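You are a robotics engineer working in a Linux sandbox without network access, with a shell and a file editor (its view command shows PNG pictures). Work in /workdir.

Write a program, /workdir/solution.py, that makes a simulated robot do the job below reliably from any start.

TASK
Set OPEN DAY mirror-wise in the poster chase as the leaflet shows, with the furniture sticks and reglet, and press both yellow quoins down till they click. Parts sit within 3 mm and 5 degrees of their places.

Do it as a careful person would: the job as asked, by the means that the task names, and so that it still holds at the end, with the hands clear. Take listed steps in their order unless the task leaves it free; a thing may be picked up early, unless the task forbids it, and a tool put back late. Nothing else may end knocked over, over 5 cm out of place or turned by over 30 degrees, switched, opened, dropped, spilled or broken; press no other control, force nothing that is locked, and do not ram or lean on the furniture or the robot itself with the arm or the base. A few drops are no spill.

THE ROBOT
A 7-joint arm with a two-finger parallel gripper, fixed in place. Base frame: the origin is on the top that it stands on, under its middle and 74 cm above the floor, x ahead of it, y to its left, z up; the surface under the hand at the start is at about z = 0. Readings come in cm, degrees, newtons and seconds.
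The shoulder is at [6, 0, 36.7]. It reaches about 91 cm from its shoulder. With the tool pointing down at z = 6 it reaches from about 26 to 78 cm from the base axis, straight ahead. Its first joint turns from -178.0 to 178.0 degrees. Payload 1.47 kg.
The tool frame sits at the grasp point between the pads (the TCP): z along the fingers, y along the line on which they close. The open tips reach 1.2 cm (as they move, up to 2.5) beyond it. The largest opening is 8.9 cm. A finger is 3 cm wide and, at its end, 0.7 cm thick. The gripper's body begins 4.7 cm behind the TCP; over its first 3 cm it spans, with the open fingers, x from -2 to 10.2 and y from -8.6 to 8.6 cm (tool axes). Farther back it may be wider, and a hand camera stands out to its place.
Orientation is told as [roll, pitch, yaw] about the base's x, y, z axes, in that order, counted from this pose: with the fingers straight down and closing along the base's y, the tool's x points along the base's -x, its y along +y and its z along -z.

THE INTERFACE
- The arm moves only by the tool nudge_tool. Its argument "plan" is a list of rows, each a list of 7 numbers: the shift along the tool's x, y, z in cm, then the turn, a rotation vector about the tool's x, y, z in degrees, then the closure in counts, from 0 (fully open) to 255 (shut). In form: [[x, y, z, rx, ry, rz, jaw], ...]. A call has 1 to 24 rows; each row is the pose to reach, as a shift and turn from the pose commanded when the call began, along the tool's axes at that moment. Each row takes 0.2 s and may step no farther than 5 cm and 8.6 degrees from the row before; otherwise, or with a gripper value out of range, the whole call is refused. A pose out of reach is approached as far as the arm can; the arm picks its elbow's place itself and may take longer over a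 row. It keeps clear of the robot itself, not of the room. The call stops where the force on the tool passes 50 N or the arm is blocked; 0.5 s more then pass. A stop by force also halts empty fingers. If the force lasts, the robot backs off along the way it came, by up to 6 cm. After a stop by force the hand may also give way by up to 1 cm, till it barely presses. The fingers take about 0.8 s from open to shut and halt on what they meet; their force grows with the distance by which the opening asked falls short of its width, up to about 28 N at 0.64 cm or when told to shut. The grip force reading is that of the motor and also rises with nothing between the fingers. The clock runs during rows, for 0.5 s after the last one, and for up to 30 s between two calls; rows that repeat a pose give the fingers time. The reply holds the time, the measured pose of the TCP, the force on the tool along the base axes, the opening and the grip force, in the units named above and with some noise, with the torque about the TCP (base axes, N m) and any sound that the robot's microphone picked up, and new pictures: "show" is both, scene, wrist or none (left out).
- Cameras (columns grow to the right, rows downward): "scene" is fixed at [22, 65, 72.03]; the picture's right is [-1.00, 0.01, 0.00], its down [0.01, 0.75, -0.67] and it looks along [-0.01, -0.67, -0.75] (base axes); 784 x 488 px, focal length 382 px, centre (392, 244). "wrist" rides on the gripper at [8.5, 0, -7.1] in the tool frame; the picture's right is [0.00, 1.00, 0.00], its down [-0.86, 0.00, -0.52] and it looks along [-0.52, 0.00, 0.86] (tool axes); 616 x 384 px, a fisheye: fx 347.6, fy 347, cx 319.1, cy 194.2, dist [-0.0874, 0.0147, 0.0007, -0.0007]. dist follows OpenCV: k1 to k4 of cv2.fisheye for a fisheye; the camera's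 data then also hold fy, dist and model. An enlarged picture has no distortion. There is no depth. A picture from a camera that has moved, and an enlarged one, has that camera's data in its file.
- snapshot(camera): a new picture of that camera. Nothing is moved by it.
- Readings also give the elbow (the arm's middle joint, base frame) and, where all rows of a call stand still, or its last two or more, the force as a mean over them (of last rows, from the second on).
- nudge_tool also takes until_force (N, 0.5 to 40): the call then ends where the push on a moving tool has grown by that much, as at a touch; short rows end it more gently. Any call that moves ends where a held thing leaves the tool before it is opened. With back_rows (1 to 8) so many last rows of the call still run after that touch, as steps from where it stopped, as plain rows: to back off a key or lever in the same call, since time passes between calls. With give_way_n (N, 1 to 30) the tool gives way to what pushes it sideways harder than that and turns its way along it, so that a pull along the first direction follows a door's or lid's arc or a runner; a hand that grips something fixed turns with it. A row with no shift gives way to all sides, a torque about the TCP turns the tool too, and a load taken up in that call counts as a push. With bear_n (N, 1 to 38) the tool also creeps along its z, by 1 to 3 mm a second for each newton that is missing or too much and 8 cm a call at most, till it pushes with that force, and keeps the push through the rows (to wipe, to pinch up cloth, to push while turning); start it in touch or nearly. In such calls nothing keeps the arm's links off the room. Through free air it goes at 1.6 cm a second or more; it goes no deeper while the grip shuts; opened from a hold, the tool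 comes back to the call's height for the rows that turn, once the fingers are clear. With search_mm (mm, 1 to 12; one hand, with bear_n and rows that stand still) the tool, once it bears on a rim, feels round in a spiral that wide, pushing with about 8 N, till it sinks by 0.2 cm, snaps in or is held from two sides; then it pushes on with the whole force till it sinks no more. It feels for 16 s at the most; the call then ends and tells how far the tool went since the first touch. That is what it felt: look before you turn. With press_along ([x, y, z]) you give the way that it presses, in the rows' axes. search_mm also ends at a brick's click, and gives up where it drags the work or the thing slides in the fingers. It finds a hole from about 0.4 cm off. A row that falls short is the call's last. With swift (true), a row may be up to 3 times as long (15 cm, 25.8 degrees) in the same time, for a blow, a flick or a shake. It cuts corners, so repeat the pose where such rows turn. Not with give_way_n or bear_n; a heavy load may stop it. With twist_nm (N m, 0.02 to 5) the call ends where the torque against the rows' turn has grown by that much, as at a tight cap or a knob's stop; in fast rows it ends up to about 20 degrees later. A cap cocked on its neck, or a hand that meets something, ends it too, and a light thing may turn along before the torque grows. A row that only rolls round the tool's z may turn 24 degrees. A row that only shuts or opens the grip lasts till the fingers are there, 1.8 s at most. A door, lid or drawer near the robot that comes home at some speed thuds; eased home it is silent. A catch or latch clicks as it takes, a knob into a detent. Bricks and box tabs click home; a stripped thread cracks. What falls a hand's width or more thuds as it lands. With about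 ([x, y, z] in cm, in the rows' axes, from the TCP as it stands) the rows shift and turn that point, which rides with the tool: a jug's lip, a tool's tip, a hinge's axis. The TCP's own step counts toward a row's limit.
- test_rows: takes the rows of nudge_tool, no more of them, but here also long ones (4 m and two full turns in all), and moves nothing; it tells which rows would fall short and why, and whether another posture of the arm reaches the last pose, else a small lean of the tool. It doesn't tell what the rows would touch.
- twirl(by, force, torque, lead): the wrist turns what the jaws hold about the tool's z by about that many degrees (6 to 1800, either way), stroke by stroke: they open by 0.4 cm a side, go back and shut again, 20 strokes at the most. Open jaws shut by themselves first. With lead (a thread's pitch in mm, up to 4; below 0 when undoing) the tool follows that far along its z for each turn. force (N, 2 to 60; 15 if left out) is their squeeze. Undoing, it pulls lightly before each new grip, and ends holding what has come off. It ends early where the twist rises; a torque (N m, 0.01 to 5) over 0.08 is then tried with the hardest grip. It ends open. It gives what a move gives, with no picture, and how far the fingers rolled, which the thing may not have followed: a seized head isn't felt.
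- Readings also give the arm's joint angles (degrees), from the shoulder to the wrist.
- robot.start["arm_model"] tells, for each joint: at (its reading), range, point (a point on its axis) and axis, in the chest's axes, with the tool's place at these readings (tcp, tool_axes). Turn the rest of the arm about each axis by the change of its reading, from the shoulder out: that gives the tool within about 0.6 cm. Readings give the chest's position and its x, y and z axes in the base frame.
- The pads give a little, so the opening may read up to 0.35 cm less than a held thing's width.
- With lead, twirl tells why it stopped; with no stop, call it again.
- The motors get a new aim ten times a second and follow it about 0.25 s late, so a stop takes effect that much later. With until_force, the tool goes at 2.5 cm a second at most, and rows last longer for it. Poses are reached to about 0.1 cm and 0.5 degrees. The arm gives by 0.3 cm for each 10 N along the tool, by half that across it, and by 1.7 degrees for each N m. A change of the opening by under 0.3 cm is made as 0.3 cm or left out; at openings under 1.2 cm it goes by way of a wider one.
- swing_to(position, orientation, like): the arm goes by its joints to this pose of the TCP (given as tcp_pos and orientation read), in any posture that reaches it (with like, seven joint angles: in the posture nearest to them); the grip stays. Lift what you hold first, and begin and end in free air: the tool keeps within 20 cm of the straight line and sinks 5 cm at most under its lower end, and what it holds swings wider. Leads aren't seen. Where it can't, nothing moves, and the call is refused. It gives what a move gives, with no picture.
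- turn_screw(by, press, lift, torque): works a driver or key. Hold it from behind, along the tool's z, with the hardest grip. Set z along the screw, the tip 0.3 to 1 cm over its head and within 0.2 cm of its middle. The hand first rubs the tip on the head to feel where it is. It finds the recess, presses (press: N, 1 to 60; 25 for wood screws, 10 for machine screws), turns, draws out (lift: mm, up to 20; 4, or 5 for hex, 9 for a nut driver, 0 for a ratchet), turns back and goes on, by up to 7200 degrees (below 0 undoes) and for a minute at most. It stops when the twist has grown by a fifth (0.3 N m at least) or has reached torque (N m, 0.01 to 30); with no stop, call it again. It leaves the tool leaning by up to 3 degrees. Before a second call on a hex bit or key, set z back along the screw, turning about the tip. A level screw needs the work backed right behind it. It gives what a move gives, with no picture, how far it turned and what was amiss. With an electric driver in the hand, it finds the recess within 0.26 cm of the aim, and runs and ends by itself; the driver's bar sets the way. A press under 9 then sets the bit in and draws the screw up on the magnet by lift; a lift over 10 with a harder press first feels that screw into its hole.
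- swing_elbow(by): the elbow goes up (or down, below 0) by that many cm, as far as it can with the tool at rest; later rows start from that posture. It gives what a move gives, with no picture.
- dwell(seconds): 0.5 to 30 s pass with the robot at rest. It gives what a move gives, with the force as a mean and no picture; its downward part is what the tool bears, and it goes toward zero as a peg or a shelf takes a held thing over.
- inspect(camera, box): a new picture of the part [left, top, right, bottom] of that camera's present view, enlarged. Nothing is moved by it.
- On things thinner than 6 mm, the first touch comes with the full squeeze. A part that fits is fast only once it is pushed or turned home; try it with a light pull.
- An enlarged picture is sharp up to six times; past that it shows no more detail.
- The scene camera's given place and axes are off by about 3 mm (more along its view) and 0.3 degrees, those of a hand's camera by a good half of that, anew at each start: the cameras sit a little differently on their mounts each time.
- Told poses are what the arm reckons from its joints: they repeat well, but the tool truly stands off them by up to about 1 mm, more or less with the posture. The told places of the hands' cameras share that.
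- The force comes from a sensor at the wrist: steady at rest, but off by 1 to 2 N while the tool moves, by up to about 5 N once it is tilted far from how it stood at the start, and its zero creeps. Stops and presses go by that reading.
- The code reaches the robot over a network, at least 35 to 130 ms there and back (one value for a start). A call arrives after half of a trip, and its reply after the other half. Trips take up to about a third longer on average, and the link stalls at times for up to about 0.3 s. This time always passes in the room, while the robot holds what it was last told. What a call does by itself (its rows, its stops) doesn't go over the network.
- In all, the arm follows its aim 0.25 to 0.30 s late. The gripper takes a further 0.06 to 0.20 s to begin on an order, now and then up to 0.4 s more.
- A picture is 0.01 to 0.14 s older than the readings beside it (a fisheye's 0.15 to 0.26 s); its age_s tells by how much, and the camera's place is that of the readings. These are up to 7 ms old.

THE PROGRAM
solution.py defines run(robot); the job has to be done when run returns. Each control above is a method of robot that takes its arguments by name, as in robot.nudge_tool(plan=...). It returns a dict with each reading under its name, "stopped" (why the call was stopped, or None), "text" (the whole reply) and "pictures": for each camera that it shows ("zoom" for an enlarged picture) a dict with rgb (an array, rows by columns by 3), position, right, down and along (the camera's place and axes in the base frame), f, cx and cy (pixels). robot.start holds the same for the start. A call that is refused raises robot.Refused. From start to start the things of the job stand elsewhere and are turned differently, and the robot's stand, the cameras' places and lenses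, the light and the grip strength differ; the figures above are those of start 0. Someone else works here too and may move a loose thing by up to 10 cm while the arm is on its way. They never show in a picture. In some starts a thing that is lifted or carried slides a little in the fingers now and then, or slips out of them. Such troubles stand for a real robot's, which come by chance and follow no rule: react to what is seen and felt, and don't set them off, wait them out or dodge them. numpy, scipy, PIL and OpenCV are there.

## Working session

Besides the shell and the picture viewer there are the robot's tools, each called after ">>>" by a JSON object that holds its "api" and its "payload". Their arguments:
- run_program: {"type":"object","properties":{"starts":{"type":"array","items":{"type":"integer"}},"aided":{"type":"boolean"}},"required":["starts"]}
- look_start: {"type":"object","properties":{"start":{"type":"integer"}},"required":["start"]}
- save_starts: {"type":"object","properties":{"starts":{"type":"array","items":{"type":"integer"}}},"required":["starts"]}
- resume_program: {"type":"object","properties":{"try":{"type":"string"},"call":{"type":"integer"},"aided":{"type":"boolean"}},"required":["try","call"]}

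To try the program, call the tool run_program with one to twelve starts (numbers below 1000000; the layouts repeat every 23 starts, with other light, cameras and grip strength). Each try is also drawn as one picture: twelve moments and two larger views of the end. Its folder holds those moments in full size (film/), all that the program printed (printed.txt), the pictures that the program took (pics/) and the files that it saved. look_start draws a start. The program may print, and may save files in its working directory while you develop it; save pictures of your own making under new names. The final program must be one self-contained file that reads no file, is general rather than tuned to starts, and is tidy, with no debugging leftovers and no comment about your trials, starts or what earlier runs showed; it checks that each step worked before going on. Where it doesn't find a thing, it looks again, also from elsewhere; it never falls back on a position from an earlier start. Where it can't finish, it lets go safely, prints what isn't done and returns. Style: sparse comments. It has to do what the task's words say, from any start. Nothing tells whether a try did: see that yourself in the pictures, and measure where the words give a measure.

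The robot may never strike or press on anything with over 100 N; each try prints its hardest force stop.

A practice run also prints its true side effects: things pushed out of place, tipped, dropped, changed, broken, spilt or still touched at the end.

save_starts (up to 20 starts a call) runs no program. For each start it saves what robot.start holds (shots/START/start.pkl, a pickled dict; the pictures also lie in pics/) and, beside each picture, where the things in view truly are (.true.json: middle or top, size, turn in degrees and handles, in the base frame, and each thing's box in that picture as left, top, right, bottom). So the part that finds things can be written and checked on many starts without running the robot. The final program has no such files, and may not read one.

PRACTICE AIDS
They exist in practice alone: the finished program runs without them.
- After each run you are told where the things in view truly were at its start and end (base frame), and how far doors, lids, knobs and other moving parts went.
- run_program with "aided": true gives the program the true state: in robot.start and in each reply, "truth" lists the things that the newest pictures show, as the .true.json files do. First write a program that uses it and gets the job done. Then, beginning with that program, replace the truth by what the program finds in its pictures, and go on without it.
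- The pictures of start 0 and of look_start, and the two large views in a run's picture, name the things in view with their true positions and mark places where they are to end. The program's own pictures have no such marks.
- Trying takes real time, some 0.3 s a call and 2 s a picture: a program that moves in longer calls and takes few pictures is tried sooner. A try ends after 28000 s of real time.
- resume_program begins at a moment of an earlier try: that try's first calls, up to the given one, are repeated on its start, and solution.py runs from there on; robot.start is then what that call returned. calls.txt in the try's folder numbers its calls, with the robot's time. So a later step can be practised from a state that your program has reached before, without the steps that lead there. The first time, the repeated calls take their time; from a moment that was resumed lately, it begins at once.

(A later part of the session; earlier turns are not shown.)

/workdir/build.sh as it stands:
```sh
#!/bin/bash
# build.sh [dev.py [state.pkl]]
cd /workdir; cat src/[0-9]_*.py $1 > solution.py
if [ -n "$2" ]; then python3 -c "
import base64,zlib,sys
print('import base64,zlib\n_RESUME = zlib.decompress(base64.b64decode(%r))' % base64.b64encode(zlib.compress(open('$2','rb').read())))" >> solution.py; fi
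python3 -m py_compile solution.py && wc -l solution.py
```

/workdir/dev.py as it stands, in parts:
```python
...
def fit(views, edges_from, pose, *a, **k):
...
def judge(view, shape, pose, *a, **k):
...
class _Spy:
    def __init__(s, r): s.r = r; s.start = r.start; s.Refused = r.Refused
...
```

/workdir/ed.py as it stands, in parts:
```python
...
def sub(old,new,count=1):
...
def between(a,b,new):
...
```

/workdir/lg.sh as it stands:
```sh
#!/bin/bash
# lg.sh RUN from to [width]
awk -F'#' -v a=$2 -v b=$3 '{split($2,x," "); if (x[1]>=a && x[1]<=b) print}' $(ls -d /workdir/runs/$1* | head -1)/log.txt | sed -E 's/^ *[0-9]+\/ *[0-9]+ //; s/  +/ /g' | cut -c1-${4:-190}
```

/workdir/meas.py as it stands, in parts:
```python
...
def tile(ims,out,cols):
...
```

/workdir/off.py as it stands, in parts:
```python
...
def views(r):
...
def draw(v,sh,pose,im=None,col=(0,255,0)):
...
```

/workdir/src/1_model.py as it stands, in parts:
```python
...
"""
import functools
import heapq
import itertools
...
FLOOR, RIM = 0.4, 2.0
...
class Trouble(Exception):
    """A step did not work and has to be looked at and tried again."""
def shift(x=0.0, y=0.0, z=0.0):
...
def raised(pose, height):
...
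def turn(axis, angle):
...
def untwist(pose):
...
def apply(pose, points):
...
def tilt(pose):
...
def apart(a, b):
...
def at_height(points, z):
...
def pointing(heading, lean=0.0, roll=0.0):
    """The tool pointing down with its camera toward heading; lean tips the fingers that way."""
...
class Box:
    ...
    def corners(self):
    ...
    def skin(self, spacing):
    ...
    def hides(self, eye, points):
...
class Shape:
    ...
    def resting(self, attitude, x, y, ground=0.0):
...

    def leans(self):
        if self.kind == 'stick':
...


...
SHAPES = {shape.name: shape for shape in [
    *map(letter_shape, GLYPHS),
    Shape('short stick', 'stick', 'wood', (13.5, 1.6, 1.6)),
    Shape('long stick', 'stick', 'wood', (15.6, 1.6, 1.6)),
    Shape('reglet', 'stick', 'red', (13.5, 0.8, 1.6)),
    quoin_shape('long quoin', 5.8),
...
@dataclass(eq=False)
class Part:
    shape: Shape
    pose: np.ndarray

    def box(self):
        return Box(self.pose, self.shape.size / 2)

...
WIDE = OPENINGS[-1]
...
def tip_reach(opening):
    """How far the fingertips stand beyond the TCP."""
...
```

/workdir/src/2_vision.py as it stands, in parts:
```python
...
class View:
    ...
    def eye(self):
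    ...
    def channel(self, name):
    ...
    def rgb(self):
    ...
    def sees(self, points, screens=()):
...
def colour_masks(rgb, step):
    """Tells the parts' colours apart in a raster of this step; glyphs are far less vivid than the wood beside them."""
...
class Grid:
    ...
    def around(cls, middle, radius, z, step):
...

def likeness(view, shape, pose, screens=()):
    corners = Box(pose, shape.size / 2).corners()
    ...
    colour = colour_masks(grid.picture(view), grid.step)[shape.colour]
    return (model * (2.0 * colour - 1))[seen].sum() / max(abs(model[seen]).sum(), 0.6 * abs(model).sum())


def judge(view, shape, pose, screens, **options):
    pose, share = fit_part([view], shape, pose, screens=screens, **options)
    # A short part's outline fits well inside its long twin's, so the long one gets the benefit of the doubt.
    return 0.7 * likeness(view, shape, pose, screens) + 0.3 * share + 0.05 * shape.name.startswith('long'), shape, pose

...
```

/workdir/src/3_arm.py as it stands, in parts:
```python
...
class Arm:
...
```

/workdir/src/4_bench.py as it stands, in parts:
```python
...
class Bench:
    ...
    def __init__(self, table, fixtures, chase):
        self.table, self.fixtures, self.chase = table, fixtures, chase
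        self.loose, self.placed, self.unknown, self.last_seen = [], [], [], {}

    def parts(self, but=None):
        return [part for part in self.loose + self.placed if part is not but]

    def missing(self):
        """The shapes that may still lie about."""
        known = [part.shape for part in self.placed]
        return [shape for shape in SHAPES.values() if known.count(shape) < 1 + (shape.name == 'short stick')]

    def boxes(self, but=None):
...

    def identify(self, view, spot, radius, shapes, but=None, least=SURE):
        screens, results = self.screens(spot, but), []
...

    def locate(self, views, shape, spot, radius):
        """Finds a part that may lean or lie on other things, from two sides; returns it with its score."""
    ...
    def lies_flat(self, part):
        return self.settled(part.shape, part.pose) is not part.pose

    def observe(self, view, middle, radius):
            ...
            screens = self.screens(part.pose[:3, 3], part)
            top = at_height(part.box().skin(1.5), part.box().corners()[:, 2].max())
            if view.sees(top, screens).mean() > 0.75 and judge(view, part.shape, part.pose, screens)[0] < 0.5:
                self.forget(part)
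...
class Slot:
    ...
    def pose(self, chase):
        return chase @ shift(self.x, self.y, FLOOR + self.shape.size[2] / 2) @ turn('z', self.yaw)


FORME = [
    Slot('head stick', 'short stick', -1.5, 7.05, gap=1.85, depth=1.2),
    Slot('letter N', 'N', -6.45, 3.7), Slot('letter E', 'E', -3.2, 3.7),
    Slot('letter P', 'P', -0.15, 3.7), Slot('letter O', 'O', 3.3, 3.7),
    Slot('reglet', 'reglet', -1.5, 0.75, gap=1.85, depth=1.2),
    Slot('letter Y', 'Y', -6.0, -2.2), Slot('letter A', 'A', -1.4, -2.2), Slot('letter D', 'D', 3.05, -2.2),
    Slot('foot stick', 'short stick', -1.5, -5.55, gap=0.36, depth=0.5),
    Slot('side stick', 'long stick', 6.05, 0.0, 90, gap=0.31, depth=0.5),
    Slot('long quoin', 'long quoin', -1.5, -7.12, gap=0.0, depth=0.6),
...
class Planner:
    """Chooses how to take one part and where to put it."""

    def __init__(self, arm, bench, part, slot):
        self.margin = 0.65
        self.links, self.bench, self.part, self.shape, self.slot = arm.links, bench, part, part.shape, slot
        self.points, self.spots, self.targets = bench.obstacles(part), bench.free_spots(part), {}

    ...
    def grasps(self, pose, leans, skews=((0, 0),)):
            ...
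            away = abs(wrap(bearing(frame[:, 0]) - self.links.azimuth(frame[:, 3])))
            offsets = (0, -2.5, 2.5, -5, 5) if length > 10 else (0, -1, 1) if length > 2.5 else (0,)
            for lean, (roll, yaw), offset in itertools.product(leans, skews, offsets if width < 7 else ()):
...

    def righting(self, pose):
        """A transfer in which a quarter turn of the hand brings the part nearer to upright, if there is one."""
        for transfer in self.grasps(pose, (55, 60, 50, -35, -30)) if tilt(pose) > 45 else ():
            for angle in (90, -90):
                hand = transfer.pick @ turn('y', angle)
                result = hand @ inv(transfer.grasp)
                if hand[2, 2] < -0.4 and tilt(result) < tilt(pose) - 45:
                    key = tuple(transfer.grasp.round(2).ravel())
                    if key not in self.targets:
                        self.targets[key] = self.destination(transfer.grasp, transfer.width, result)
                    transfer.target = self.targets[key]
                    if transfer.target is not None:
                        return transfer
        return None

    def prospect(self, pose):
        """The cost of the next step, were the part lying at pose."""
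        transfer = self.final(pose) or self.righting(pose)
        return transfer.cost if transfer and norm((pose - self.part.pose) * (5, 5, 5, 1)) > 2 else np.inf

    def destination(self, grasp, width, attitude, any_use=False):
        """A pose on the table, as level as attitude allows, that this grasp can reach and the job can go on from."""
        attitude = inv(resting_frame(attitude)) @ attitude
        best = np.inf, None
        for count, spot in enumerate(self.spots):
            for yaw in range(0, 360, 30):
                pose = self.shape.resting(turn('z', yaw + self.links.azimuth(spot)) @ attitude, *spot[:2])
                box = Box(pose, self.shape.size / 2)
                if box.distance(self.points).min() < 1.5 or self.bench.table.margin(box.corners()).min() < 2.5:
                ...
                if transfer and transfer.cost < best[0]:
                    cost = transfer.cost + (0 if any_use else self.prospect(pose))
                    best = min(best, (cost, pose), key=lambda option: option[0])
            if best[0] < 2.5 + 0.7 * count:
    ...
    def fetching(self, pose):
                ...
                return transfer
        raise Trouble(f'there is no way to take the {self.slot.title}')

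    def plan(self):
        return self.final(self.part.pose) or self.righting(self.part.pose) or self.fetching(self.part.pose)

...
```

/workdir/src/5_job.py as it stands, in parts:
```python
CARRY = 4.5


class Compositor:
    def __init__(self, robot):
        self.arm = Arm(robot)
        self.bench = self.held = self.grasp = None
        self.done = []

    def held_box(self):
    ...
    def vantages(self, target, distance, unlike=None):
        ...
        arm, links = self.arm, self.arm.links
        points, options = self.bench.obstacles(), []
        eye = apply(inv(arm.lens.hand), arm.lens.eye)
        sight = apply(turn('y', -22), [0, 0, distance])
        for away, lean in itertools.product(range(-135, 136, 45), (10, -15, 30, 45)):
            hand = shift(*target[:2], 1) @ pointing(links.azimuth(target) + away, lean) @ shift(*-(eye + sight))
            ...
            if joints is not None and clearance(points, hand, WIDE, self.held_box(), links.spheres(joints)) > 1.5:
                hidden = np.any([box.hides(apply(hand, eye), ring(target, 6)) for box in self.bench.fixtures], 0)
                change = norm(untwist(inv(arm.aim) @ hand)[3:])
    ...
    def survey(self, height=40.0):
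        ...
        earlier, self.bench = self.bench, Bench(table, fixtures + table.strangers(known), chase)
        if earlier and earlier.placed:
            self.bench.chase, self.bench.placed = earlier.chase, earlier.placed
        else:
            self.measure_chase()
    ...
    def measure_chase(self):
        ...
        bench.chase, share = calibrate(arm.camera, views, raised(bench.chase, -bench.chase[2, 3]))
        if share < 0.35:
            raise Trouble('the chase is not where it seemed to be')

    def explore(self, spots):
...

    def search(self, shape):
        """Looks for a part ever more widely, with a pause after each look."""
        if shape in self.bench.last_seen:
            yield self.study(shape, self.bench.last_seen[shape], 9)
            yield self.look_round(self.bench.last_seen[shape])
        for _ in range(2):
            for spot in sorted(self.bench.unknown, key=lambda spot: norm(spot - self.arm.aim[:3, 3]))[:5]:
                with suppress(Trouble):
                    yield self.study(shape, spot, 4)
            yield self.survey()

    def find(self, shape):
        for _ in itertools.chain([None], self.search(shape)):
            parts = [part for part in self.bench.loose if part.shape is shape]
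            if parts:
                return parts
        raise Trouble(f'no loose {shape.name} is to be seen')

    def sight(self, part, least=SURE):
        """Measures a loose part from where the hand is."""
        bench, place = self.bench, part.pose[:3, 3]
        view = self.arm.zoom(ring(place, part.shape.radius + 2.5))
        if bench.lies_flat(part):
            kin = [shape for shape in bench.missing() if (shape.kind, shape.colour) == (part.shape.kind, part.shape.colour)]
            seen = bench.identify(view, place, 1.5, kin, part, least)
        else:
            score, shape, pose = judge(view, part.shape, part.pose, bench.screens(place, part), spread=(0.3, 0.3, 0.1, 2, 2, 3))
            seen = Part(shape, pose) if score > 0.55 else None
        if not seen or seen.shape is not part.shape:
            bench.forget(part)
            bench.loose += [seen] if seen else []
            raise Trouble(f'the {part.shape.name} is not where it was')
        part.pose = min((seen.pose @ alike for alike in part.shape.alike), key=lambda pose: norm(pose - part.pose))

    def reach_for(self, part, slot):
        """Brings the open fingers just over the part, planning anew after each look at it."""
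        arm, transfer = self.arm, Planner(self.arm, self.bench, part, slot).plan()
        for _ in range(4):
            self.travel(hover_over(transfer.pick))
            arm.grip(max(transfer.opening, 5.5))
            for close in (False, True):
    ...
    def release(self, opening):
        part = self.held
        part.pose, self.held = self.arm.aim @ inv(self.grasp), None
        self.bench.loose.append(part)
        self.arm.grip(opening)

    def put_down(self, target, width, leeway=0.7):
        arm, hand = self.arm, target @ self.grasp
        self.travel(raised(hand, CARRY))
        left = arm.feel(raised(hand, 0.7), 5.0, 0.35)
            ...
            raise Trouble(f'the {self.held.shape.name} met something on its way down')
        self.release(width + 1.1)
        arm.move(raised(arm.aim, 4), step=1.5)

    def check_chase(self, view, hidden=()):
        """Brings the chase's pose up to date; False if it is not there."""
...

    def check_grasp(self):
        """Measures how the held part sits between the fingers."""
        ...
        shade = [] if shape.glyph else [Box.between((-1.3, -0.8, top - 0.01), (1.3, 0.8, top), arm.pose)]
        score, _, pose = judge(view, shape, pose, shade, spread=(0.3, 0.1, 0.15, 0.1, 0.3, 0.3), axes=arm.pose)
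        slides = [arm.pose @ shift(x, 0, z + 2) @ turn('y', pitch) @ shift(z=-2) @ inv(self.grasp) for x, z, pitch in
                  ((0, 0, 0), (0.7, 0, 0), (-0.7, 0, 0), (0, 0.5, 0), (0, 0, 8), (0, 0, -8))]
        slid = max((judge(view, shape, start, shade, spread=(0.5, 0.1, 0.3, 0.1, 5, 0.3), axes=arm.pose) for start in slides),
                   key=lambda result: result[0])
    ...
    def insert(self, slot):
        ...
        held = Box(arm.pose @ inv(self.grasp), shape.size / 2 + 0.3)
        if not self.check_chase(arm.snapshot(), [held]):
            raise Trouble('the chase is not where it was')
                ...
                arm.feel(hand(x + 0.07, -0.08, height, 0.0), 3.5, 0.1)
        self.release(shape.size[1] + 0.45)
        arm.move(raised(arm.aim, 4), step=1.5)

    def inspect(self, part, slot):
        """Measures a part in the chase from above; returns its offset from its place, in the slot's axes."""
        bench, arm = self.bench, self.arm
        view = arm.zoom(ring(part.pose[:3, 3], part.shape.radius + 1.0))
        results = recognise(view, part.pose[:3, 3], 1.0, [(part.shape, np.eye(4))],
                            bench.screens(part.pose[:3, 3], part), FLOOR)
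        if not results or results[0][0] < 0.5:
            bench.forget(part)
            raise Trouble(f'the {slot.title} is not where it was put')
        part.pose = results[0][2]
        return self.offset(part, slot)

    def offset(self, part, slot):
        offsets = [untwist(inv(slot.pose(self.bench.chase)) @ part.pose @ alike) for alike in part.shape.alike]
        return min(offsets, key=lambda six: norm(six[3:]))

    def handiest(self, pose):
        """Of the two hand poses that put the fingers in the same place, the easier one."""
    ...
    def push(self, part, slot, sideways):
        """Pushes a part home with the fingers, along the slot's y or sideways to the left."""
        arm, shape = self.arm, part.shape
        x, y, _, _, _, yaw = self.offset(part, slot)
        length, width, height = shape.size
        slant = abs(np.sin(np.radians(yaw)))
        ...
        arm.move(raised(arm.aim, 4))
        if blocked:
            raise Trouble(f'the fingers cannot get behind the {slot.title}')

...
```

View /workdir/my/a.png

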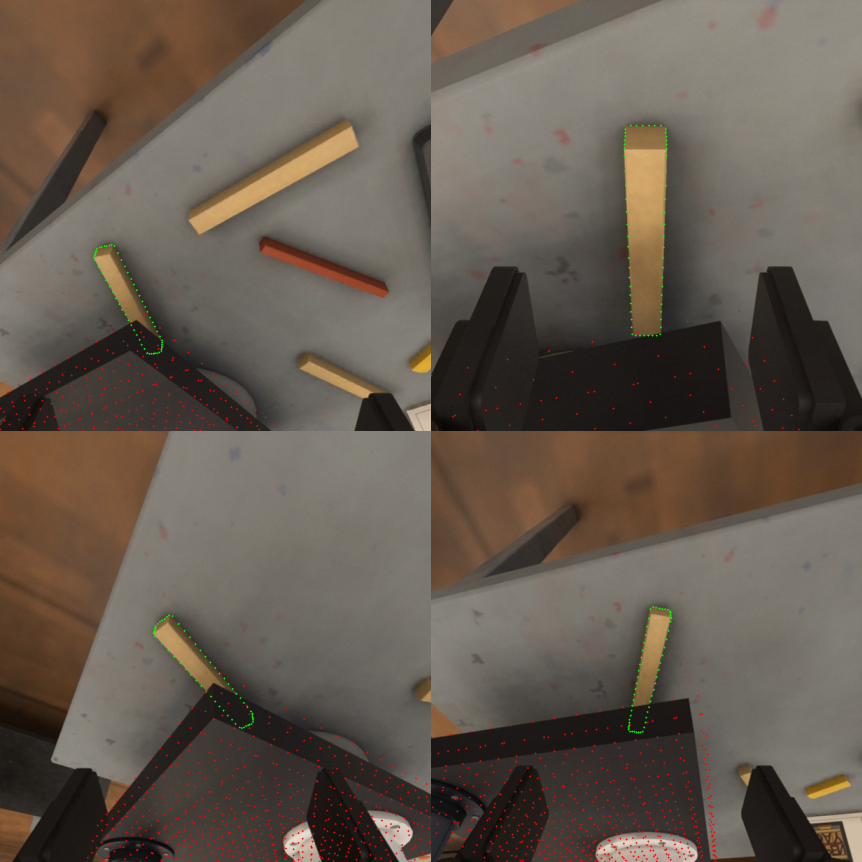

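```bash
cd /workdir && grep -h "inhand" runs/015_start18/log.txt runs/015_start30/log.txt | sed -E 's/^ *[0-9]+\/ *[0-9]+ //; s/  +/ /g' | cut -c1-130; ./lg.sh 015_start18 548 590 140 | grep -v "=> T\|view" | head -70
```

```text
#56 inhand view22 0.97 [ 0. 0.02 0. -0. -0.06 -0.04] 0.98 [ 0.01 0.02 0.05 -0. -0.5 -0.04]
#85 inhand view28 0.94 [ 0.01 -0. 0.03 -0. -0.09 -0.01] 0.93 [-0.02 -0. -0.03 0. -1.48 0.01]
#131 inhand view36 0.94 [-0.07 0.03 0.04 -0.01 -0.02 -0.07] 0.94 [-0.07 0.03 0.04 -0.01 -0.14 -0.08]
#175 inhand view44 0.89 [ 0.07 -0.04 0.02 -0.01 -0.01 -0.11] 0.90 [ 0.08 -0.04 0.03 -0.01 -0.01 -0.11]
#204 inhand view50 0.92 [ 0.05 -0.02 0.03 -0. 0.08 -0.03] 0.93 [ 0.03 -0.02 0.02 -0.01 0.51 -0.07]
#248 inhand view58 0.81 [-0.04 -0.01 0.01 -0. -0.05 -0.06] 0.83 [ 0. -0. 0.21 -0. -1.65 -0.02]
#279 inhand view64 0.95 [-0.06 -0.02 0. -0.01 -0.1 -0.11] 0.96 [-0.05 -0.02 0. -0. -0.32 -0.12]
#326 inhand view75 0.93 [ 0.02 -0. 0.05 0. 0.02 0.01] 0.93 [ 0.02 -0. 0.06 0. 0.03 0.01]
#357 inhand view81 0.91 [-0.06 -0.03 -0.07 0. 0.04 0. ] 0.92 [-0.07 -0.03 -0.08 0. 0.15 0.01]
#400 inhand view89 0.87 [-0.03 -0.04 -0.01 0. -0.06 -0.02] 0.92 [ 0. -0.04 0.2 0. -1.8 -0. ]
#444 inhand view97 0.99 [-0.08 -0.03 0.09 -0. -0.01 -0.06] 0.98 [-0.07 -0.03 0.19 -0. -0.77 -0.04]
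#507 inhand view107 0.70 [ 0. -0.04 0.1 -0. 0.04 -0.01] 0.72 [-0.11 -0.03 -0.11 -0. 3.8 -0.02]
#559 inhand view115 0.60 [-0.04 -0. 0.12 0. 0.02 -0. ] 0.60 [ 0.07 0. 0.28 0. -2.63 0. ]
#580 inhand view120 0.62 [-0.01 0.03 0.12 -0. 0.02 0.01] 0.63 [ 0.09 0.03 0.26 0. -2.42 0.01]
#77 inhand view25 0.96 [-0.03 0.01 0.03 -0. 0.01 0.43] 0.98 [-0.03 0.01 0.05 -0. 0.23 0.46]
#106 inhand view31 0.93 [-0.07 0.04 -0.06 -0. 0.05 0.04] 0.94 [-0.04 0.05 -0.1 -0.01 0.74 0.09]
#135 inhand view37 0.91 [ 0.03 0.02 -0.01 -0.01 -0.04 0.12] 0.92 [-0. 0.01 0.03 -0.01 -1.29 0.1 ]
#190 inhand view46 0.93 [-0. 0.01 -0.02 0. -0.05 0.02] 0.93 [ 0.01 0. -0.04 -0. -0.29 0.01]
#221 inhand view52 0.95 [ 0.02 0.07 -0.02 -0. -0.06 0.03] 0.96 [ 0.04 0.07 -0.04 -0.01 -0.35 0.04]
#259 inhand view61 0.76 [ 0.08 0.02 0.01 -0. 0.05 0.1 ] 0.78 [ 0.02 0.03 0.2 -0. 1.6 0.08]
#288 inhand view67 0.95 [ 0.03 0.02 -0.07 -0.01 0.07 0.11] 0.96 [ 0.03 0.02 -0.07 -0. 0.17 0.12]
#317 inhand view73 0.92 [-0.08 -0. 0.06 -0. -0.2 0.01] 0.92 [-0.05 -0.03 0.03 -0.01 -0.86 0.05]
#371 inhand view82 0.95 [-0.13 -0.02 -0.04 -0.01 -0.06 0.08] 0.95 [-0.12 -0.02 -0.04 -0.01 -0.41 0.08]
#415 inhand view90 0.84 [-0.09 0. -0.04 0. 0.03 0.09] 0.83 [-0.11 0.01 0.03 0. 0.64 0.08]
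#470 inhand view99 0.98 [ 0.09 -0.03 -0.04 0. 0.06 0.21] 0.98 [ 0.09 -0.03 0.09 0. 1.01 0.19]
#532 inhand view109 0.58 [-0.03 -0.05 0.09 -0. -0.03 0.02] 0.60 [-0.01 -0.05 0.04 -0. -1.55 0.03]
#557 inhand view116 0.67 [-0.12 -0.01 0.08 -0. -0.05 0. ] 0.67 [ 0.03 -0.01 -0.15 -0. -3.89 0.01]
#594 inhand view122 0.62 [-0.01 0.01 0.1 0. -0.02 -0. ] 0.62 [ 0.01 0.01 0.08 0. -1.22 -0. ]
#548 . swing 0 H(49.21,-6.91,13.11 h-38.2 l-0.1 r-0.2) w 5.28 F [0.1, 0.1, 0.2] [-8, 14, -1, 135, 1, 29, 28] 
#549 . nudge 1 H(49.20,-6.94,13.10 h-38.1 l-0.1 r-0.2) w 5.6 F [0.1, 0.1, 0.3] [-8, 14, -1, 135, 1, 29, 28] 
#549 sight short quoinP(48.01,-6.00,1.08 y-38.1 t0.0)
#551 . nudge 3 H(48.00,-5.97,7.00 h-38.0 l-0.2 r-0.1) w 5.6 F [0.1, 0.0, 0.2] [-7, 23, 0, 137, 1, 19, 28] 
#551 sight short quoinP(48.06,-6.03,1.05 y-38.1 t0.0)
#553 . nudge 2 H(48.14,-6.03,7.04 h-38.1 l0.1 r0.0) w 3.08 F [0.2, -0.1, 0.2] [-6, 23, -1, 137, 1, 19, 29] 
#554 . nudge 8 6.0 H(48.04,-6.05,4.05 h-38.1 l0.1 r0.0) w 3.08 F [0.3, 0.0, 0.3] [-7, 28, 0, 136, 1, 14, 28] 
#555 . nudge 1 H(48.04,-6.06,4.05 h-38.1 l0.1 r0.0) w 1.27 F [0.3, -0.1, 0.3] [-7, 28, 0, 136, 1, 14, 28] 
#556 . nudge 4 H(48.07,-6.01,8.55 h-38.1 l0.1 r0.0) w 1.25 F [0.2, -0.1, 0.1] [-6, 20, -1, 138, 1, 21, 29] 
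#556 insert short quoin
#557 . swing 0 H(54.47,12.41,8.53 h99.0 l-0.0 r-0.1) w 1.25 F [0.1, 0.2, 0.1] [12, 29, 1, 121, -1, 29, -83] 
#558 fit [-0.11 0.02 -0. -0. -0. -0.01] 0.63
#558 check_grasp 
#559 !! TROUBLE the short quoin does not sit in the fingers as it should
#559 recover short quoin
#560 . dwell 0 H(54.49,12.35,8.53 h98.9 l0.1 r-0.1) w 1.25 F [0.2, 0.2, 0.0] [12, 29, 1, 121, -1, 29, -83] 
#560 free_hand short quoin
#560 put_down P(48.00,-6.00,1.05 y-8.1 t0.0) 1.35 4.50
#561 . swing 0 H(47.97,-6.03,8.53 h-8.1 l-0.1 r0.1) w 1.25 F [0.1, 0.2, -0.1] [-8, 20, 0, 138, 0, 21, 0] 
#562 . nudge 11 5.0 H(48.01,-6.00,4.75 h-8.0 l-0.0 r0.1) w 1.25 F [-0.1, -0.1, -0.1] [-8, 27, 0, 136, 0, 15, 0] 
#563 . nudge 5 4.0 H(47.98,-6.00,4.04 h-8.0 l-0.1 r0.1) w 1.25 F [0.1, -0.1, 0.3] [-8, 28, 0, 136, 0, 14, 0] 
#563 release 2.45
#564 . nudge 1 H(47.97,-6.00,4.03 h-8.0 l-0.1 r0.1) w 2.44 F [0.2, -0.2, 0.4] [-8, 28, 0, 136, 0, 14, 0] 
#565 . nudge 4 H(47.98,-6.00,8.10 h-8.0 l-0.1 r0.1) w 2.48 F [0.1, -0.1, -0.1] [-8, 21, 0, 138, 0, 20, 0] 
#565 look_round [54.49 12.35 8.5 ]
#565 look_at [54.49 12.35 8.5 ] 16 36
#566 . swing 0 H(54.90,12.26,27.71 h14.1 l10.1 r0.0) w 2.48 F [0.0, -0.2, -0.1] [11, 3, 2, 124, 0, 41, 0] 
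#567 . nudge 1 H(54.88,12.38,27.83 h14.2 l10.1 r0.0) w 8.83 F [0.2, 0.3, 0.3] [11, 3, 2, 124, 0, 42, 0] 
#568 advance short quoin
#568 pick short quoinP(48.00,-6.00,1.08 y-8.1 t0.0) short quoin
#568 reach_for short quoinP(48.00,-6.00,1.08 y-8.1 t0.0) short quoin
#569 . swing 0 H(49.42,-6.23,13.08 h-7.8 l-0.0 r0.1) w 8.83 F [0.3, 0.1, 0.0] [-7, 14, 0, 135, 0, 29, 0] 
#570 . nudge 1 H(49.45,-6.23,13.08 h-8.3 l-0.0 r0.1) w 5.45 F [0.1, 0.1, 0.1] [-7, 14, 0, 135, 0, 29, 0] 
#570 sight short quoinP(48.00,-6.00,1.08 y-8.1 t0.0)
#572 . nudge 3 H(47.94,-5.99,7.01 h-8.3 l-0.0 r0.1) w 5.45 F [0.1, 0.2, 0.1] [-7, 23, 0, 137, 0, 18, 0] 
#572 sight short quoinP(47.99,-5.99,1.05 y-8.1 t0.0)
#574 . nudge 2 H(47.95,-5.99,7.03 h-7.8 l-0.0 r0.1) w 3.16 F [0.1, 0.1, 0.2] [-7, 23, 0, 138, 0, 18, 0] 
#575 . nudge 8 6.0 H(48.04,-5.99,4.05 h-7.8 l0.1 r0.1) w 3.16 F [0.1, 0.0, 0.5] [-7, 28, 0, 136, 0, 14, 0] 
#576 . nudge 1 H(48.01,-5.99,4.02 h-7.8 l-0.0 r0.1) w 1.27 F [0.1, 0.0, 0.4] [-7, 28, 0, 136, 0, 14, 0] 
#577 . nudge 5 H(47.96,-6.04,8.52 h-7.8 l-0.0 r0.1) w 1.25 F [0.2, 0.1, 0.1] [-7, 20, 0, 138, 0, 21, 0] 
#577 insert short quoin
#578 . swing 0 H(54.39,12.39,8.52 h99.1 l-0.2 r0.0) w 1.25 F [-0.1, 0.0, 0.1] [13, 29, 1, 121, -1, 28, -83] 
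#579 fit [-0.04 0.07 -0. -0. -0. 0.04] 0.56
#579 check_grasp 
#581 . nudge 2 H(54.34,12.47,7.27 h99.0 l-0.2 r0.0) w 1.25 F [0.2, -0.2, -0.1] [13, 31, 1, 121, -1, 27, -83] 
#582 . nudge 11 5.0 H(54.38,12.43,4.58 h99.0 l-0.2 r0.0) w 1.25 F [0.2, -0.1, 0.3] [13, 35, 1, 120, -2, 23, -82] 
#582 release 1.75
#583 . nudge 1 H(54.37,12.43,4.57 h99.0 l0.1 r0.0) w 1.76 F [0.2, 0.2, 0.3] [12, 35, 1, 120, -2, 23, -83] 
#584 . nudge 4 H(54.35,12.40,8.60 h99.0 l0.1 r0.1) w 1.76 F [0.0, 0.2, 0.1] [12, 29, 2, 121, -2, 28, -83] 
#584 advance => False
#584 advance short quoin
#584 press short quoinP(54.33,12.41,1.70 y99.1 t0.0) short quoin
#585 . nudge 1 H(54.35,12.41,8.59 h99.0 l0.1 r0.1) w 0.0 F [0.0, 0.2, 0.0] [12, 29, 2, 121, -2, 28, -83] 
#586 . swing 0 H(54.37,12.38,7.61 h99.0 l0.1 r0.0) w 0.0 F [0.2, 0.0, 0.3] [12, 31, 2, 121, -2, 27, -83] 
#587 . nudge 11 4.0 H(54.40,12.40,5.10 h99.0 l0.1 r0.1) w 0.0 F [0.6, 0.4, 1.9] [12, 34, 2, 120, -2, 24, -82] stopped in row 11: F 
#588 . nudge 22 16 H(54.32,12.37,4.98 h99.0 l-0.0 r-0.1) w 0.0 F [-1.3, -0.1, 2.5] [12, 35, 2, 120, -2, 24, -82] stopped in row 10: F {'hear
#589 . nudge 2 H(54.29,12.45,8.88 h99.0 l0.1 r0.1) w 0.0 F [0.1, 0.1, 0.0] [11, 29, 2, 121, -2, 29, -82] 
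```

```bash
cd /workdir && cat > t_a.py <<'E'
from off import *
ims=[]
for r,i,n in (('015_start18',107,'long quoin'),('015_start18',115,'short quoin'),('015_start30',109,'long quoin'),('015_start30',61,'reglet')):
    v=views(r)[i]; sh=SHAPES[n]; slot=[s for s in FORME if s.name==n][0]
    g=shift(0,0,sh.size[2]/2-slot.depth+tip_reach(sh.size[1]))@pointing(0)
    im=draw(v,sh,v.hand@inv(g))
    m=colour_masks(v.rgb(),0.02)[sh.colour]
    for x in (im,np.dstack([m*200,m*200,(v.channel('clear')*80)]).astype(np.uint8)): ims.append(cv2.resize(x,None,fx=.5,fy=.5,interpolation=cv2.INTER_AREA))
tile(ims,'my/a.png',4)
E
python3 t_a.py
```

```text
(no output)
```

View /workdir/my/a.png

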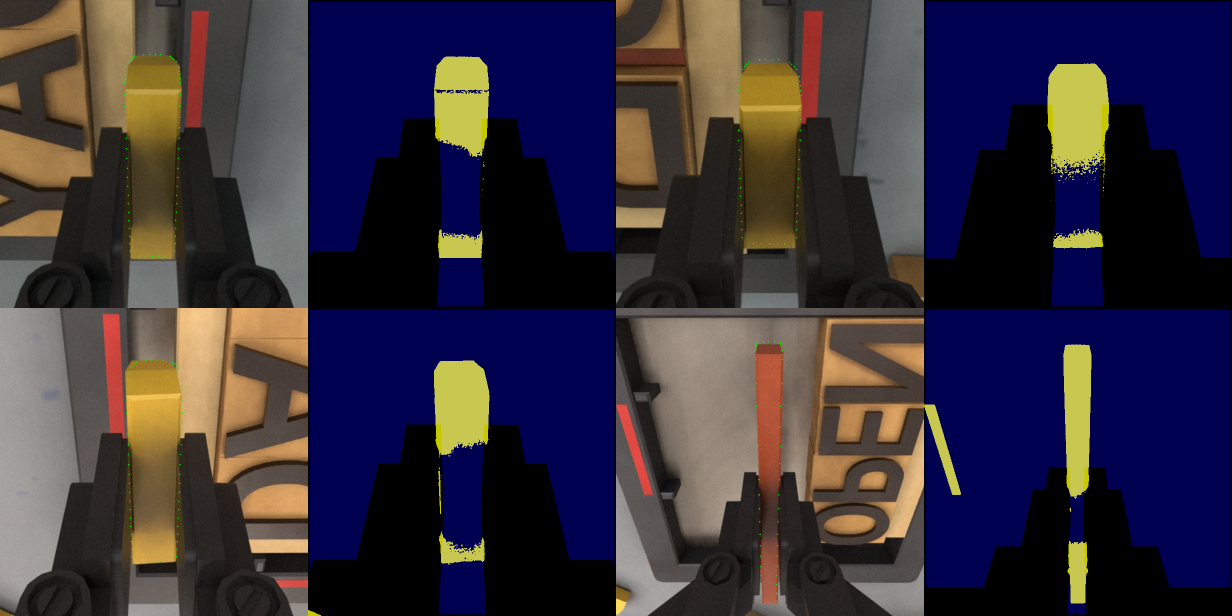

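```bash
cd /workdir && cat ed.py && cp -r src src_v015 && cat > /tmp/e1.py <<'E'
import sys; sys.path.insert(0,'/workdir')
from ed import *
sub("import functools\n", "import collections\nimport functools\n")
sub('''class Part:
    shape: Shape
    pose: np.ndarray
''','''class Part:
    """twin is the longer or shorter part that this may just as well be, while one of its ends is hidden."""
    shape: Shape
    pose: np.ndarray
    twin: 'Part' = None
''')
sub('''    def leans(self):''','''    def quarter_turns(self, pose):
        """How often it has to be turned over to be upright. A flat reglet goes by way of standing on its end."""
        if self.kind != 'stick':
            return round(tilt(pose) / 90)
        return 0 if any(tilt(pose @ alike) < 45 for alike in self.alike) else 1 if abs(pose[2, 0]) > 0.7 else 2

    def leans(self):''')
sub("def likeness(view, shape, pose, screens=()):","def likeness(view, shape, pose, screens=(), shown=0.6):\n    \"\"\"How well the colours agree with the part; less if less than that share of it shows.\"\"\"")
sub("0.6 * abs(model).sum())","shown * abs(model).sum())")
sub("def judge(view, shape, pose, screens, **options):","def judge(view, shape, pose, screens, shown=0.6, **options):")
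sub("    return 0.7 * likeness(view, shape, pose, screens) + 0.3 * share + 0.05 * shape.name.startswith('long'), shape, pose",
    "    benefit = 0.05 * shape.name.startswith('long')\n    return 0.7 * likeness(view, shape, pose, screens, shown) + 0.3 * share + benefit, shape, pose")
sub("self.last_seen = [], [], [], {}","self.last_seen = [], {}, [], {}")
sub("for part in self.loose + self.placed if part is not but]","for part in (*self.loose, *self.placed.values()) if part is not but]")
sub("        known = [part.shape for part in self.placed]\n        return [shape for shape in SHAPES.values() if known.count(shape) < 1 + (shape.name == 'short stick')]\n",
'''        known = [slot.shape for slot in self.placed]
        return [shape for shape in SHAPES.values() if known.count(shape) < 1 + (shape.name == 'short stick')]

    def kin(self, shape):
        return [other for other in self.missing() if (other.kind, other.colour) == (shape.kind, shape.colour)]

    def candidates(self, shape):
        if not any(part.shape is shape for part in self.loose):
            self.loose = [part.twin if part.twin and part.twin.shape is shape else part for part in self.loose]
        return [part for part in self.loose if part.shape is shape]
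''')
between("    def identify(self","    def locate(self",'''    def shown(self, view, part):
        """The share of the part's top that the view sees."""
        top = at_height(part.box().skin(1.0), part.box().corners()[:, 2].max())
        return view.sees(top, self.screens(part.pose[:3, 3], part)).mean()

    def identify(self, view, spot, radius, shapes, but=None):
        screens, results = self.screens(spot, but), []
        for tumbled in (False, True):
            results += recognise(view, spot, radius, guesses(shapes, tumbled), screens, self.ground(spot))[:1]
            if results and results[0][0] > 0.78 and results[0][1].kind != 'quoin':
                break
        score, shape, pose = max(results, key=lambda t: t[0], default=(0, None, None))
        if score < SURE:
            return None
        part, length = Part(shape, pose), shape.size[0]
        front, back = 1 * view.sees(apply(pose, np.outer((1, -1), (length / 2 + 0.3, 0, 0))), screens)
        for other in self.kin(shape):
            if other is not shape and not shape.glyph and front + back < 2:
                part.twin = Part(other, pose @ shift((front - back) * (length - other.size[0]) / 2), part)
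        return part

    def measure(self, view, part):
        """The pose of a part that stands in the chase, or None if it is not about where it should be."""
        place = part.pose[:3, 3]
        results = recognise(view, place, 1.0, [(part.shape, np.eye(4))], self.screens(place, part), FLOOR)
        return results[0][2] if results and results[0][0] > 0.5 else None

    def track_chase(self, view, hidden=(), guess=None):
        """Brings the pose of the chase and of what is in it up to date; False if it is not there."""
        before = self.chase
        if guess is not None:
            self.move_chase(guess)
        spread, reaches = ((0.3, 0.3, 0.001, 0.001, 0.001, 0.2), ()) if guess is None else (LYING, (1.2, 0.6))
        screens = self.screens(self.chase[:3, 3]) + list(hidden)
        pose, share = fit([view], chase_outline, self.chase, spread, reaches + (0.4, 0.2, 0.1), screens)
        self.move_chase(pose if share > 0.3 else before)
        return share > 0.3

    def move_chase(self, pose):
        for part in self.placed.values():
            part.pose = pose @ inv(self.chase) @ part.pose
        self.chase = pose

''')
sub('''        return self.settled(part.shape, part.pose) is not part.pose''','''        return part.pose[2, 3] < 4 and self.settled(part.shape, part.pose) is not part.pose''')
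sub('''            top = at_height(part.box().skin(1.5), part.box().corners()[:, 2].max())
            if view.sees(top, screens).mean() > 0.75 and judge''','''            if self.shown(view, part) > 0.75 and judge''')
sub('''        return chase @ shift(self.x, self.y, FLOOR + self.shape.size[2] / 2) @ turn('z', self.yaw)
''','''        return chase @ shift(self.x, self.y, FLOOR + self.shape.size[2] / 2) @ turn('z', self.yaw)

    def offset(self, chase, pose):
        offsets = [untwist(inv(self.pose(chase)) @ pose @ alike) for alike in self.shape.alike]
        return min(offsets, key=lambda six: norm(six[3:]))

    def nearly_holds(self, chase, part):
        x, y, z, roll, pitch, yaw = self.offset(chase, part.pose)
        return (part.shape is self.shape and -0.4 < x < 0.6 + self.gap and -self.gap - 0.6 < y < 0.4 and z < 1.0
                and abs(yaw) < 12 and max(abs(roll), abs(pitch)) < 5)
''')
# planner
sub('''    """Chooses how to take one part and where to put it."""''','''    """Chooses how to take one part and where to put it on its way to the slot; with no slot, just out of the way."""''')
sub('''    def __init__(self, arm, bench, part, slot):
        self.margin = 0.65
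''','''    def __init__(self, arm, bench, part, slot=None):
        self.margin, self.targets, self.prospects = 0.65, {}, {}
''')
sub("self.points, self.spots, self.targets = bench.obstacles(part), bench.free_spots(part), {}","self.points, self.spots = bench.obstacles(part), bench.free_spots(part)")
sub("(0, -1, 1) if length > 2.5 else (0,)","(0, -0.8, 0.8) if max(length, height / 2.5) > 2.5 else (0,)")
between("    def righting(self","    def destination(self",'''    def righting(self, pose):
        """A transfer in which a quarter turn of the hand brings the part nearer to upright, if there is one."""
        turns = self.shape.quarter_turns(pose)
        for transfer in self.grasps(pose, (55, 60, 50, -35, -30)) if turns else ():
            for angle in (90, -90):
                result = transfer.pick @ turn('y', angle) @ inv(transfer.grasp)
                hand = self.shape.resting(inv(resting_frame(result)) @ result, 0, 0) @ transfer.grasp
                if (hand[2, 2] < -0.4 and self.shape.quarter_turns(result) < turns
                        and clearance(self.points[:0], hand, transfer.width) > 0):
                    key = tuple(transfer.grasp.round(2).ravel())
                    if key not in self.targets:
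                        self.targets[key] = self.destination(transfer.grasp, transfer.width, result)
                    transfer.target = self.targets[key]
                    if transfer.target is not None:
                        return transfer
        return None

    def prospect(self, pose):
        """The cost of the next step, were the part lying at pose."""
        if norm((pose - self.part.pose) * (5, 5, 5, 1)) < 2:
            return np.inf
        key = tuple(pose.round(2).ravel())
        if self.slot and key not in self.prospects:
            transfer = self.final(pose) or self.righting(pose)
            self.prospects[key] = transfer.cost if transfer else np.inf
        return self.prospects.get(key, 0.0)

''')
sub("def destination(self, grasp, width, attitude, any_use=False):","def destination(self, grasp, width, attitude):")
sub('''                    cost = transfer.cost + (0 if any_use else self.prospect(pose))
                    best = min(best, (cost, pose), key=lambda option: option[0])''','''                    best = min(best, (transfer.cost + self.prospect(pose), pose), key=lambda option: option[0])''')
sub("there is no way to take the {self.slot.title}","there is no way to take the {self.shape.name}")
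sub('''        return self.final(self.part.pose) or self.righting(self.part.pose) or self.fetching(self.part.pose)''',
'''        pose = self.part.pose
        return self.slot and (self.final(pose) or self.righting(pose)) or self.fetching(pose)''')
# job
sub('''CARRY = 4.5
''','''CARRY = 4.5
PATIENCE = 36
''')
sub('''        self.bench = self.held = self.grasp = None
        self.done = []
''','''        self.bench = self.held = self.grasp = self.stubborn = None
        self.calibrated = self.disturbed = False
        self.tolerance = 0.24
''')
sub("(10, -15, 30, 45)):","(10, -15, -33, 30, 45)):")
sub('''                hidden = np.any([box.hides(apply(hand, eye), ring(target, 6)) for box in self.bench.fixtures], 0)''',
'''                hidden = np.any([box.hides(apply(hand, eye), wanted) for box in self.bench.fixtures], 0)''')
sub("        points, options = self.bench.obstacles(), []\n","        points, wanted, options = self.bench.obstacles(), np.r_[ring(target, 3), ring(target, 7)], []\n")
sub('''        if earlier and earlier.placed:
            self.bench.chase, self.bench.placed = earlier.chase, earlier.placed
''','''        if self.calibrated:
            self.bench.chase, self.bench.placed, self.bench.last_seen = earlier.chase, earlier.placed, earlier.last_seen
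            self.bench.loose = earlier.loose
''')
sub('''        if share < 0.35:
            raise Trouble('the chase is not where it seemed to be')
''','''        self.calibrated = share > 0.35
        if not self.calibrated:
            arm.camera.mount = np.eye(4)
            raise Trouble('the chase is not where it seemed to be')

    def find_chase(self, turned=0.0):
        """Looks at the chase, and for it if it has been moved; returns the picture."""
        bench, view = self.bench, self.view_chase(15, turned)
        if bench.track_chase(view):
            return view
        self.travel(self.over_chase(32, turned))
        wide = self.arm.snapshot()
        poses = chase_guesses([wide], Grid.around(bench.chase[:3, 3], 32, RIM, 0.3), bench.fixtures)
        if any(bench.track_chase(wide, guess=pose) for pose in poses):
            view = self.view_chase(15, turned)
            if bench.track_chase(view, guess=bench.chase):
                return view
        raise Trouble('the chase is not to be seen')
''')
between("    def search(self","    def reach_for(self",'''    def search(self, shape):
        """The looks in which a lost part may turn up, the likeliest first."""
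        if shape in self.bench.last_seen:
            place = self.bench.last_seen[shape]
            yield functools.partial(self.study, shape, place, 9)
            for spot in [place, *sorted(ring(place, 9)[::3], key=norm)]:
                yield functools.partial(self.look_round, spot)
        for _ in range(2):
            for spot in sorted(self.bench.unknown, key=lambda spot: norm(spot - self.arm.aim[:3, 3]))[:5]:
                yield functools.partial(self.study, shape, spot, 4 + shape.radius / 2)
            yield self.survey

    def find(self, shape):
        looks = self.search(shape)
        while not self.bench.candidates(shape):
            look = next(looks, None)
            if look is None:
                raise Trouble(f'no loose {shape.name} is to be seen')
            with suppress(Trouble):
                look()
        return self.bench.candidates(shape)

    def sight(self, part):
        """Measures a loose part from where the hand is, if enough of it shows from there."""
        bench, place = self.bench, part.pose[:3, 3]
        view = self.arm.zoom(np.r_[ring(place, part.shape.radius + 2.5), part.box().corners()])
        if bench.shown(view, part) < 0.45:
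            return
        if bench.lies_flat(part):
            seen = bench.identify(view, place, 1.5, bench.kin(part.shape), part)
        else:
            score, shape, pose = judge(view, part.shape, part.pose, bench.screens(place, part),
                                       spread=(0.3, 0.3, 0.1, 2, 2, 3))
            seen = Part(shape, bench.settled(shape, pose)) if score > 0.55 else None
        if seen and seen.twin and seen.twin.shape is part.shape:
            seen = seen.twin
        if not seen or seen.shape is not part.shape:
            bench.forget(part)
            bench.loose += [seen] if seen else []
            raise Trouble(f'the {part.shape.name} is not where it was')
        part.pose = min((seen.pose @ alike for alike in part.shape.alike), key=lambda pose: norm(pose - part.pose))
        part.twin = seen.twin

''')
sub("        part.pose, self.held = self.arm.aim @ inv(self.grasp), None\n","        part.pose, part.twin, self.held = self.arm.aim @ inv(self.grasp), None, None\n")
sub('''        self.arm.grip(opening)

    def put_down''','''        self.arm.grip(opening)
        top = part.box().corners()[:, 2].max()
        self.arm.move(raised(self.arm.aim, max(4.0, top + 4.5 - self.arm.aim[2, 3])), step=1.5)

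    def put_down''')
sub('''        self.release(width + 1.1)
        arm.move(raised(arm.aim, 4), step=1.5)
''','''        self.release(width + 1.1)
''')
between("    def check_chase(self","    def check_grasp(self","")
sub("judge(view, shape, pose, shade, spread","judge(view, shape, pose, shade, 0.25, spread")
sub("judge(view, shape, start, shade, spread","judge(view, shape, start, shade, 0.25, spread")
sub("if not self.check_chase(arm.snapshot(), [held]):","if not bench.track_chase(arm.snapshot(), [held]):")
between("        self.release(shape.size[1] + 0.45)\n","    def handiest(self",'''        self.release(shape.size[1] + 0.45)

    def inspect(self, part, slot):
        """Measures a part in the chase from above; returns its offset from its place, in the slot's axes."""
        arm, place, radius = self.arm, part.pose[:3, 3], part.shape.radius
        self.travel(shift(*place[:2], 9 + radius) @ pointing(heading_of(arm.aim)) @ shift(radius - 7))
        arm.grip(WIDE)
        pose = self.bench.measure(arm.zoom(ring(place, radius + 1.0)), part)
        if pose is None:
            self.bench.forget(part)
            raise Trouble(f'the {slot.title} is not where it was put')
        part.pose = pose
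        if not slot.nearly_holds(self.bench.chase, part):
            raise Trouble(f'the {slot.title} is not near its place')
        return slot.offset(self.bench.chase, pose)

''')
sub("        x, y, _, _, _, yaw = self.offset(part, slot)\n        length","        x, y, _, _, _, yaw = slot.offset(self.bench.chase, part.pose)\n        length")
sub('''along the slot's y or sideways to the left."""''','''along the slot's y or sideways to the left; False if they have no room."""''')
between("        if blocked:\n            raise Trouble(f'the fingers cannot",None,'''        return not blocked

    def push_home(self, part, slot):
        """Pushes till the part is seen at home; what is left after a push each way is the camera's error."""
        slack = {False: 0.1, True: 0.12}
        hemmed_in = any(later in self.bench.placed for later in FORME[FORME.index(slot):])
        for _ in range(6):
            x, y, _, _, _, yaw = self.inspect(part, slot)
            sideways = bool(y > -slack[False] and abs(yaw) < 2.5)
            if sideways and (x < slack[True] or slot.yaw):
                return
            slack[sideways] += 0.08
            if not self.push(part, slot, sideways):
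                if hemmed_in:
                    return
                break
        raise Trouble(f'the {slot.title} does not go home')

    def press(self, part, slot):
        """Presses a quoin down, harder each time, till it clicks."""
        arm = self.arm
        self.inspect(part, slot)
        seat = self.handiest(slot.pose(self.bench.chase) @ shift(z=part.shape.top + tip_reach(0)) @ pointing(0))
        arm.grip(0)
        self.travel(raised(seat, 2.6))
        level = arm.feel(seat, 4.0, 0.25) < 1.1
        for force in (16, 25, 33, 40):
            if level and not arm.clicked:
                arm.feel(raised(seat, -2.0), force, 0.1)
        arm.move(raised(seat, 4))
        if not arm.clicked:
            raise Trouble(f'the {slot.title} has not clicked')

    def misplaced(self, tolerance):
        """The slots whose parts look out of place from two sides, with the pose seen, if any."""
        bench, suspects = self.bench, dict.fromkeys(self.bench.placed)
        for turned in (-45, 60):
            view = self.find_chase(turned) if suspects else None
            for slot in list(suspects):
                pose = suspects[slot] = bench.measure(view, bench.placed[slot])
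                if pose is None:
                    fine = bench.shown(view, bench.placed[slot]) < 0.5
                else:
                    x, y, _, _, _, yaw = slot.offset(bench.chase, pose)
                    fine = np.hypot(x, y) < tolerance and abs(yaw) < 4
                if fine:
                    del suspects[slot]
        return suspects

    def review(self):
        """Takes up again what has shifted in the forme since it was placed."""
        bench, suspects = self.bench, self.misplaced(self.tolerance)
        self.disturbed = False
        self.tolerance = self.tolerance + 0.05 if suspects else 0.24
        for slot, pose in suspects.items():
            part = bench.placed.pop(slot)
            bench.forget(part)
            if pose is not None:
                bench.loose.append(Part(part.shape, pose))

    def transfer(self, part, slot=None):
        transfer = self.pick(part, slot)
        if transfer.target is None:
            self.grasp, self.arm.clicked = inv(transfer.alike) @ self.grasp, False
            self.insert(slot)
        else:
            self.put_down(transfer.target, transfer.width)

    def open_slots(self):
        return [slot for slot in FORME if not self.bench or slot not in self.bench.placed]

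    def advance(self):
        """Does the next thing that the forme needs."""
        bench, stubborn, self.stubborn = self.bench, self.stubborn, None
        for slot, part in itertools.product(self.open_slots()[::-1], bench.loose):
            if part is not stubborn and slot.nearly_holds(bench.chase, part):
                self.stubborn = part
                (self.press if part.shape.kind == 'quoin' else self.push_home)(part, slot)
                part.pose, bench.placed[slot] = slot.pose(bench.chase), part
                bench.loose.remove(part)
                self.disturbed = self.open_slots() == FORME[-2:]
                return
        slot = self.open_slots()[0]
        for part in bench.loose:
            if part.shape is not slot.shape and bench.in_chase(part.pose[:3, 3], 2.0):
                return self.transfer(part)
        self.transfer(min(self.find(slot.shape), key=lambda part: apart(part.pose, bench.chase) + 50 * bool(part.twin)), slot)

    def free_hand(self):
        """Sets down whatever is still in the fingers."""
        arm, part = self.arm, self.held
        arm.settle()
        if part is None:
            return
        part.pose = arm.pose @ inv(self.grasp)
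        if arm.opening < 0.25:
            self.held = None
            self.bench.forget(part)
            return
        target = Planner(arm, self.bench, part).destination(self.grasp, arm.opening + 0.1, part.pose)
        if target is None:
            raise Trouble('there is no free place on the table')
        self.put_down(target, arm.opening + 0.1, CARRY)

    def recover(self):
        """Frees the hand and looks at the place where something went wrong."""
        place, part = self.arm.pose[:3, 3], self.held
        self.free_hand()
        if self.bench.in_chase(place, 8.0):
            self.disturbed = len(self.open_slots()) > 1
            with suppress(Trouble):
                self.find_chase()
        if part and part not in self.bench.loose:
            self.study(part.shape, place, 9)
        self.look_round(place)

    def work(self):
        steps, amiss = collections.Counter(), False
        while self.open_slots() and max(steps.values(), default=0) < PATIENCE:
            steps[self.open_slots()[0]] += 1
            step = self.survey if not self.calibrated else self.recover if amiss or self.held else \\
                self.review if self.disturbed else self.advance
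            try:
                step()
                amiss = False
            except Trouble as trouble:
                print(f'{trouble}; looking again')
                amiss = step != self.recover

    def finish(self):
        """Lets go, moves the hand clear and tells what is not done."""
        arm, undone = self.arm, self.open_slots()
        with suppress(Trouble):
            self.free_hand()
        with suppress(Trouble):
            if self.held:
                arm.feel(raised(arm.aim, -arm.aim[2, 3]))
                self.release(arm.opening + 1.0)
        if self.calibrated:
            try:
                undone += self.misplaced(0.33)
            except Trouble as trouble:
                print(f'the forme could not be checked: {trouble}')
        with suppress(Trouble):
            arm.move(raised(arm.aim, max(0.0, 24 - arm.aim[2, 3])))
        print('not done: ' + ', '.join(slot.title for slot in undone) if undone else 'OPEN DAY is set and locked')


def run(robot):
    compositor = Compositor(robot)
    try:
        compositor.work()
    finally:
        compositor.finish()
''')
E
python3 /tmp/e1.py && ./build.sh dev.py
```

```text
import glob
def sub(old,new,count=1):
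    hits=[f for f in sorted(glob.glob('/workdir/src/*.py')) if old in open(f).read()]
    assert len(hits)==1,(hits,old[:80])
    s=open(hits[0]).read(); assert count==0 or s.count(old)==count,(s.count(old),old[:80])
    open(hits[0],'w').write(s.replace(old,new))
def between(a,b,new):
    hits=[f for f in sorted(glob.glob('/workdir/src/*.py')) if a in open(f).read()]
    assert len(hits)==1,(hits,a)
    s=open(hits[0]).read(); assert s.count(a)==1,a; i=s.index(a); j=s.index(b,i+1) if b else len(s)
    open(hits[0],'w').write(s[:i]+new+s[j:])
2017 solution.py
```

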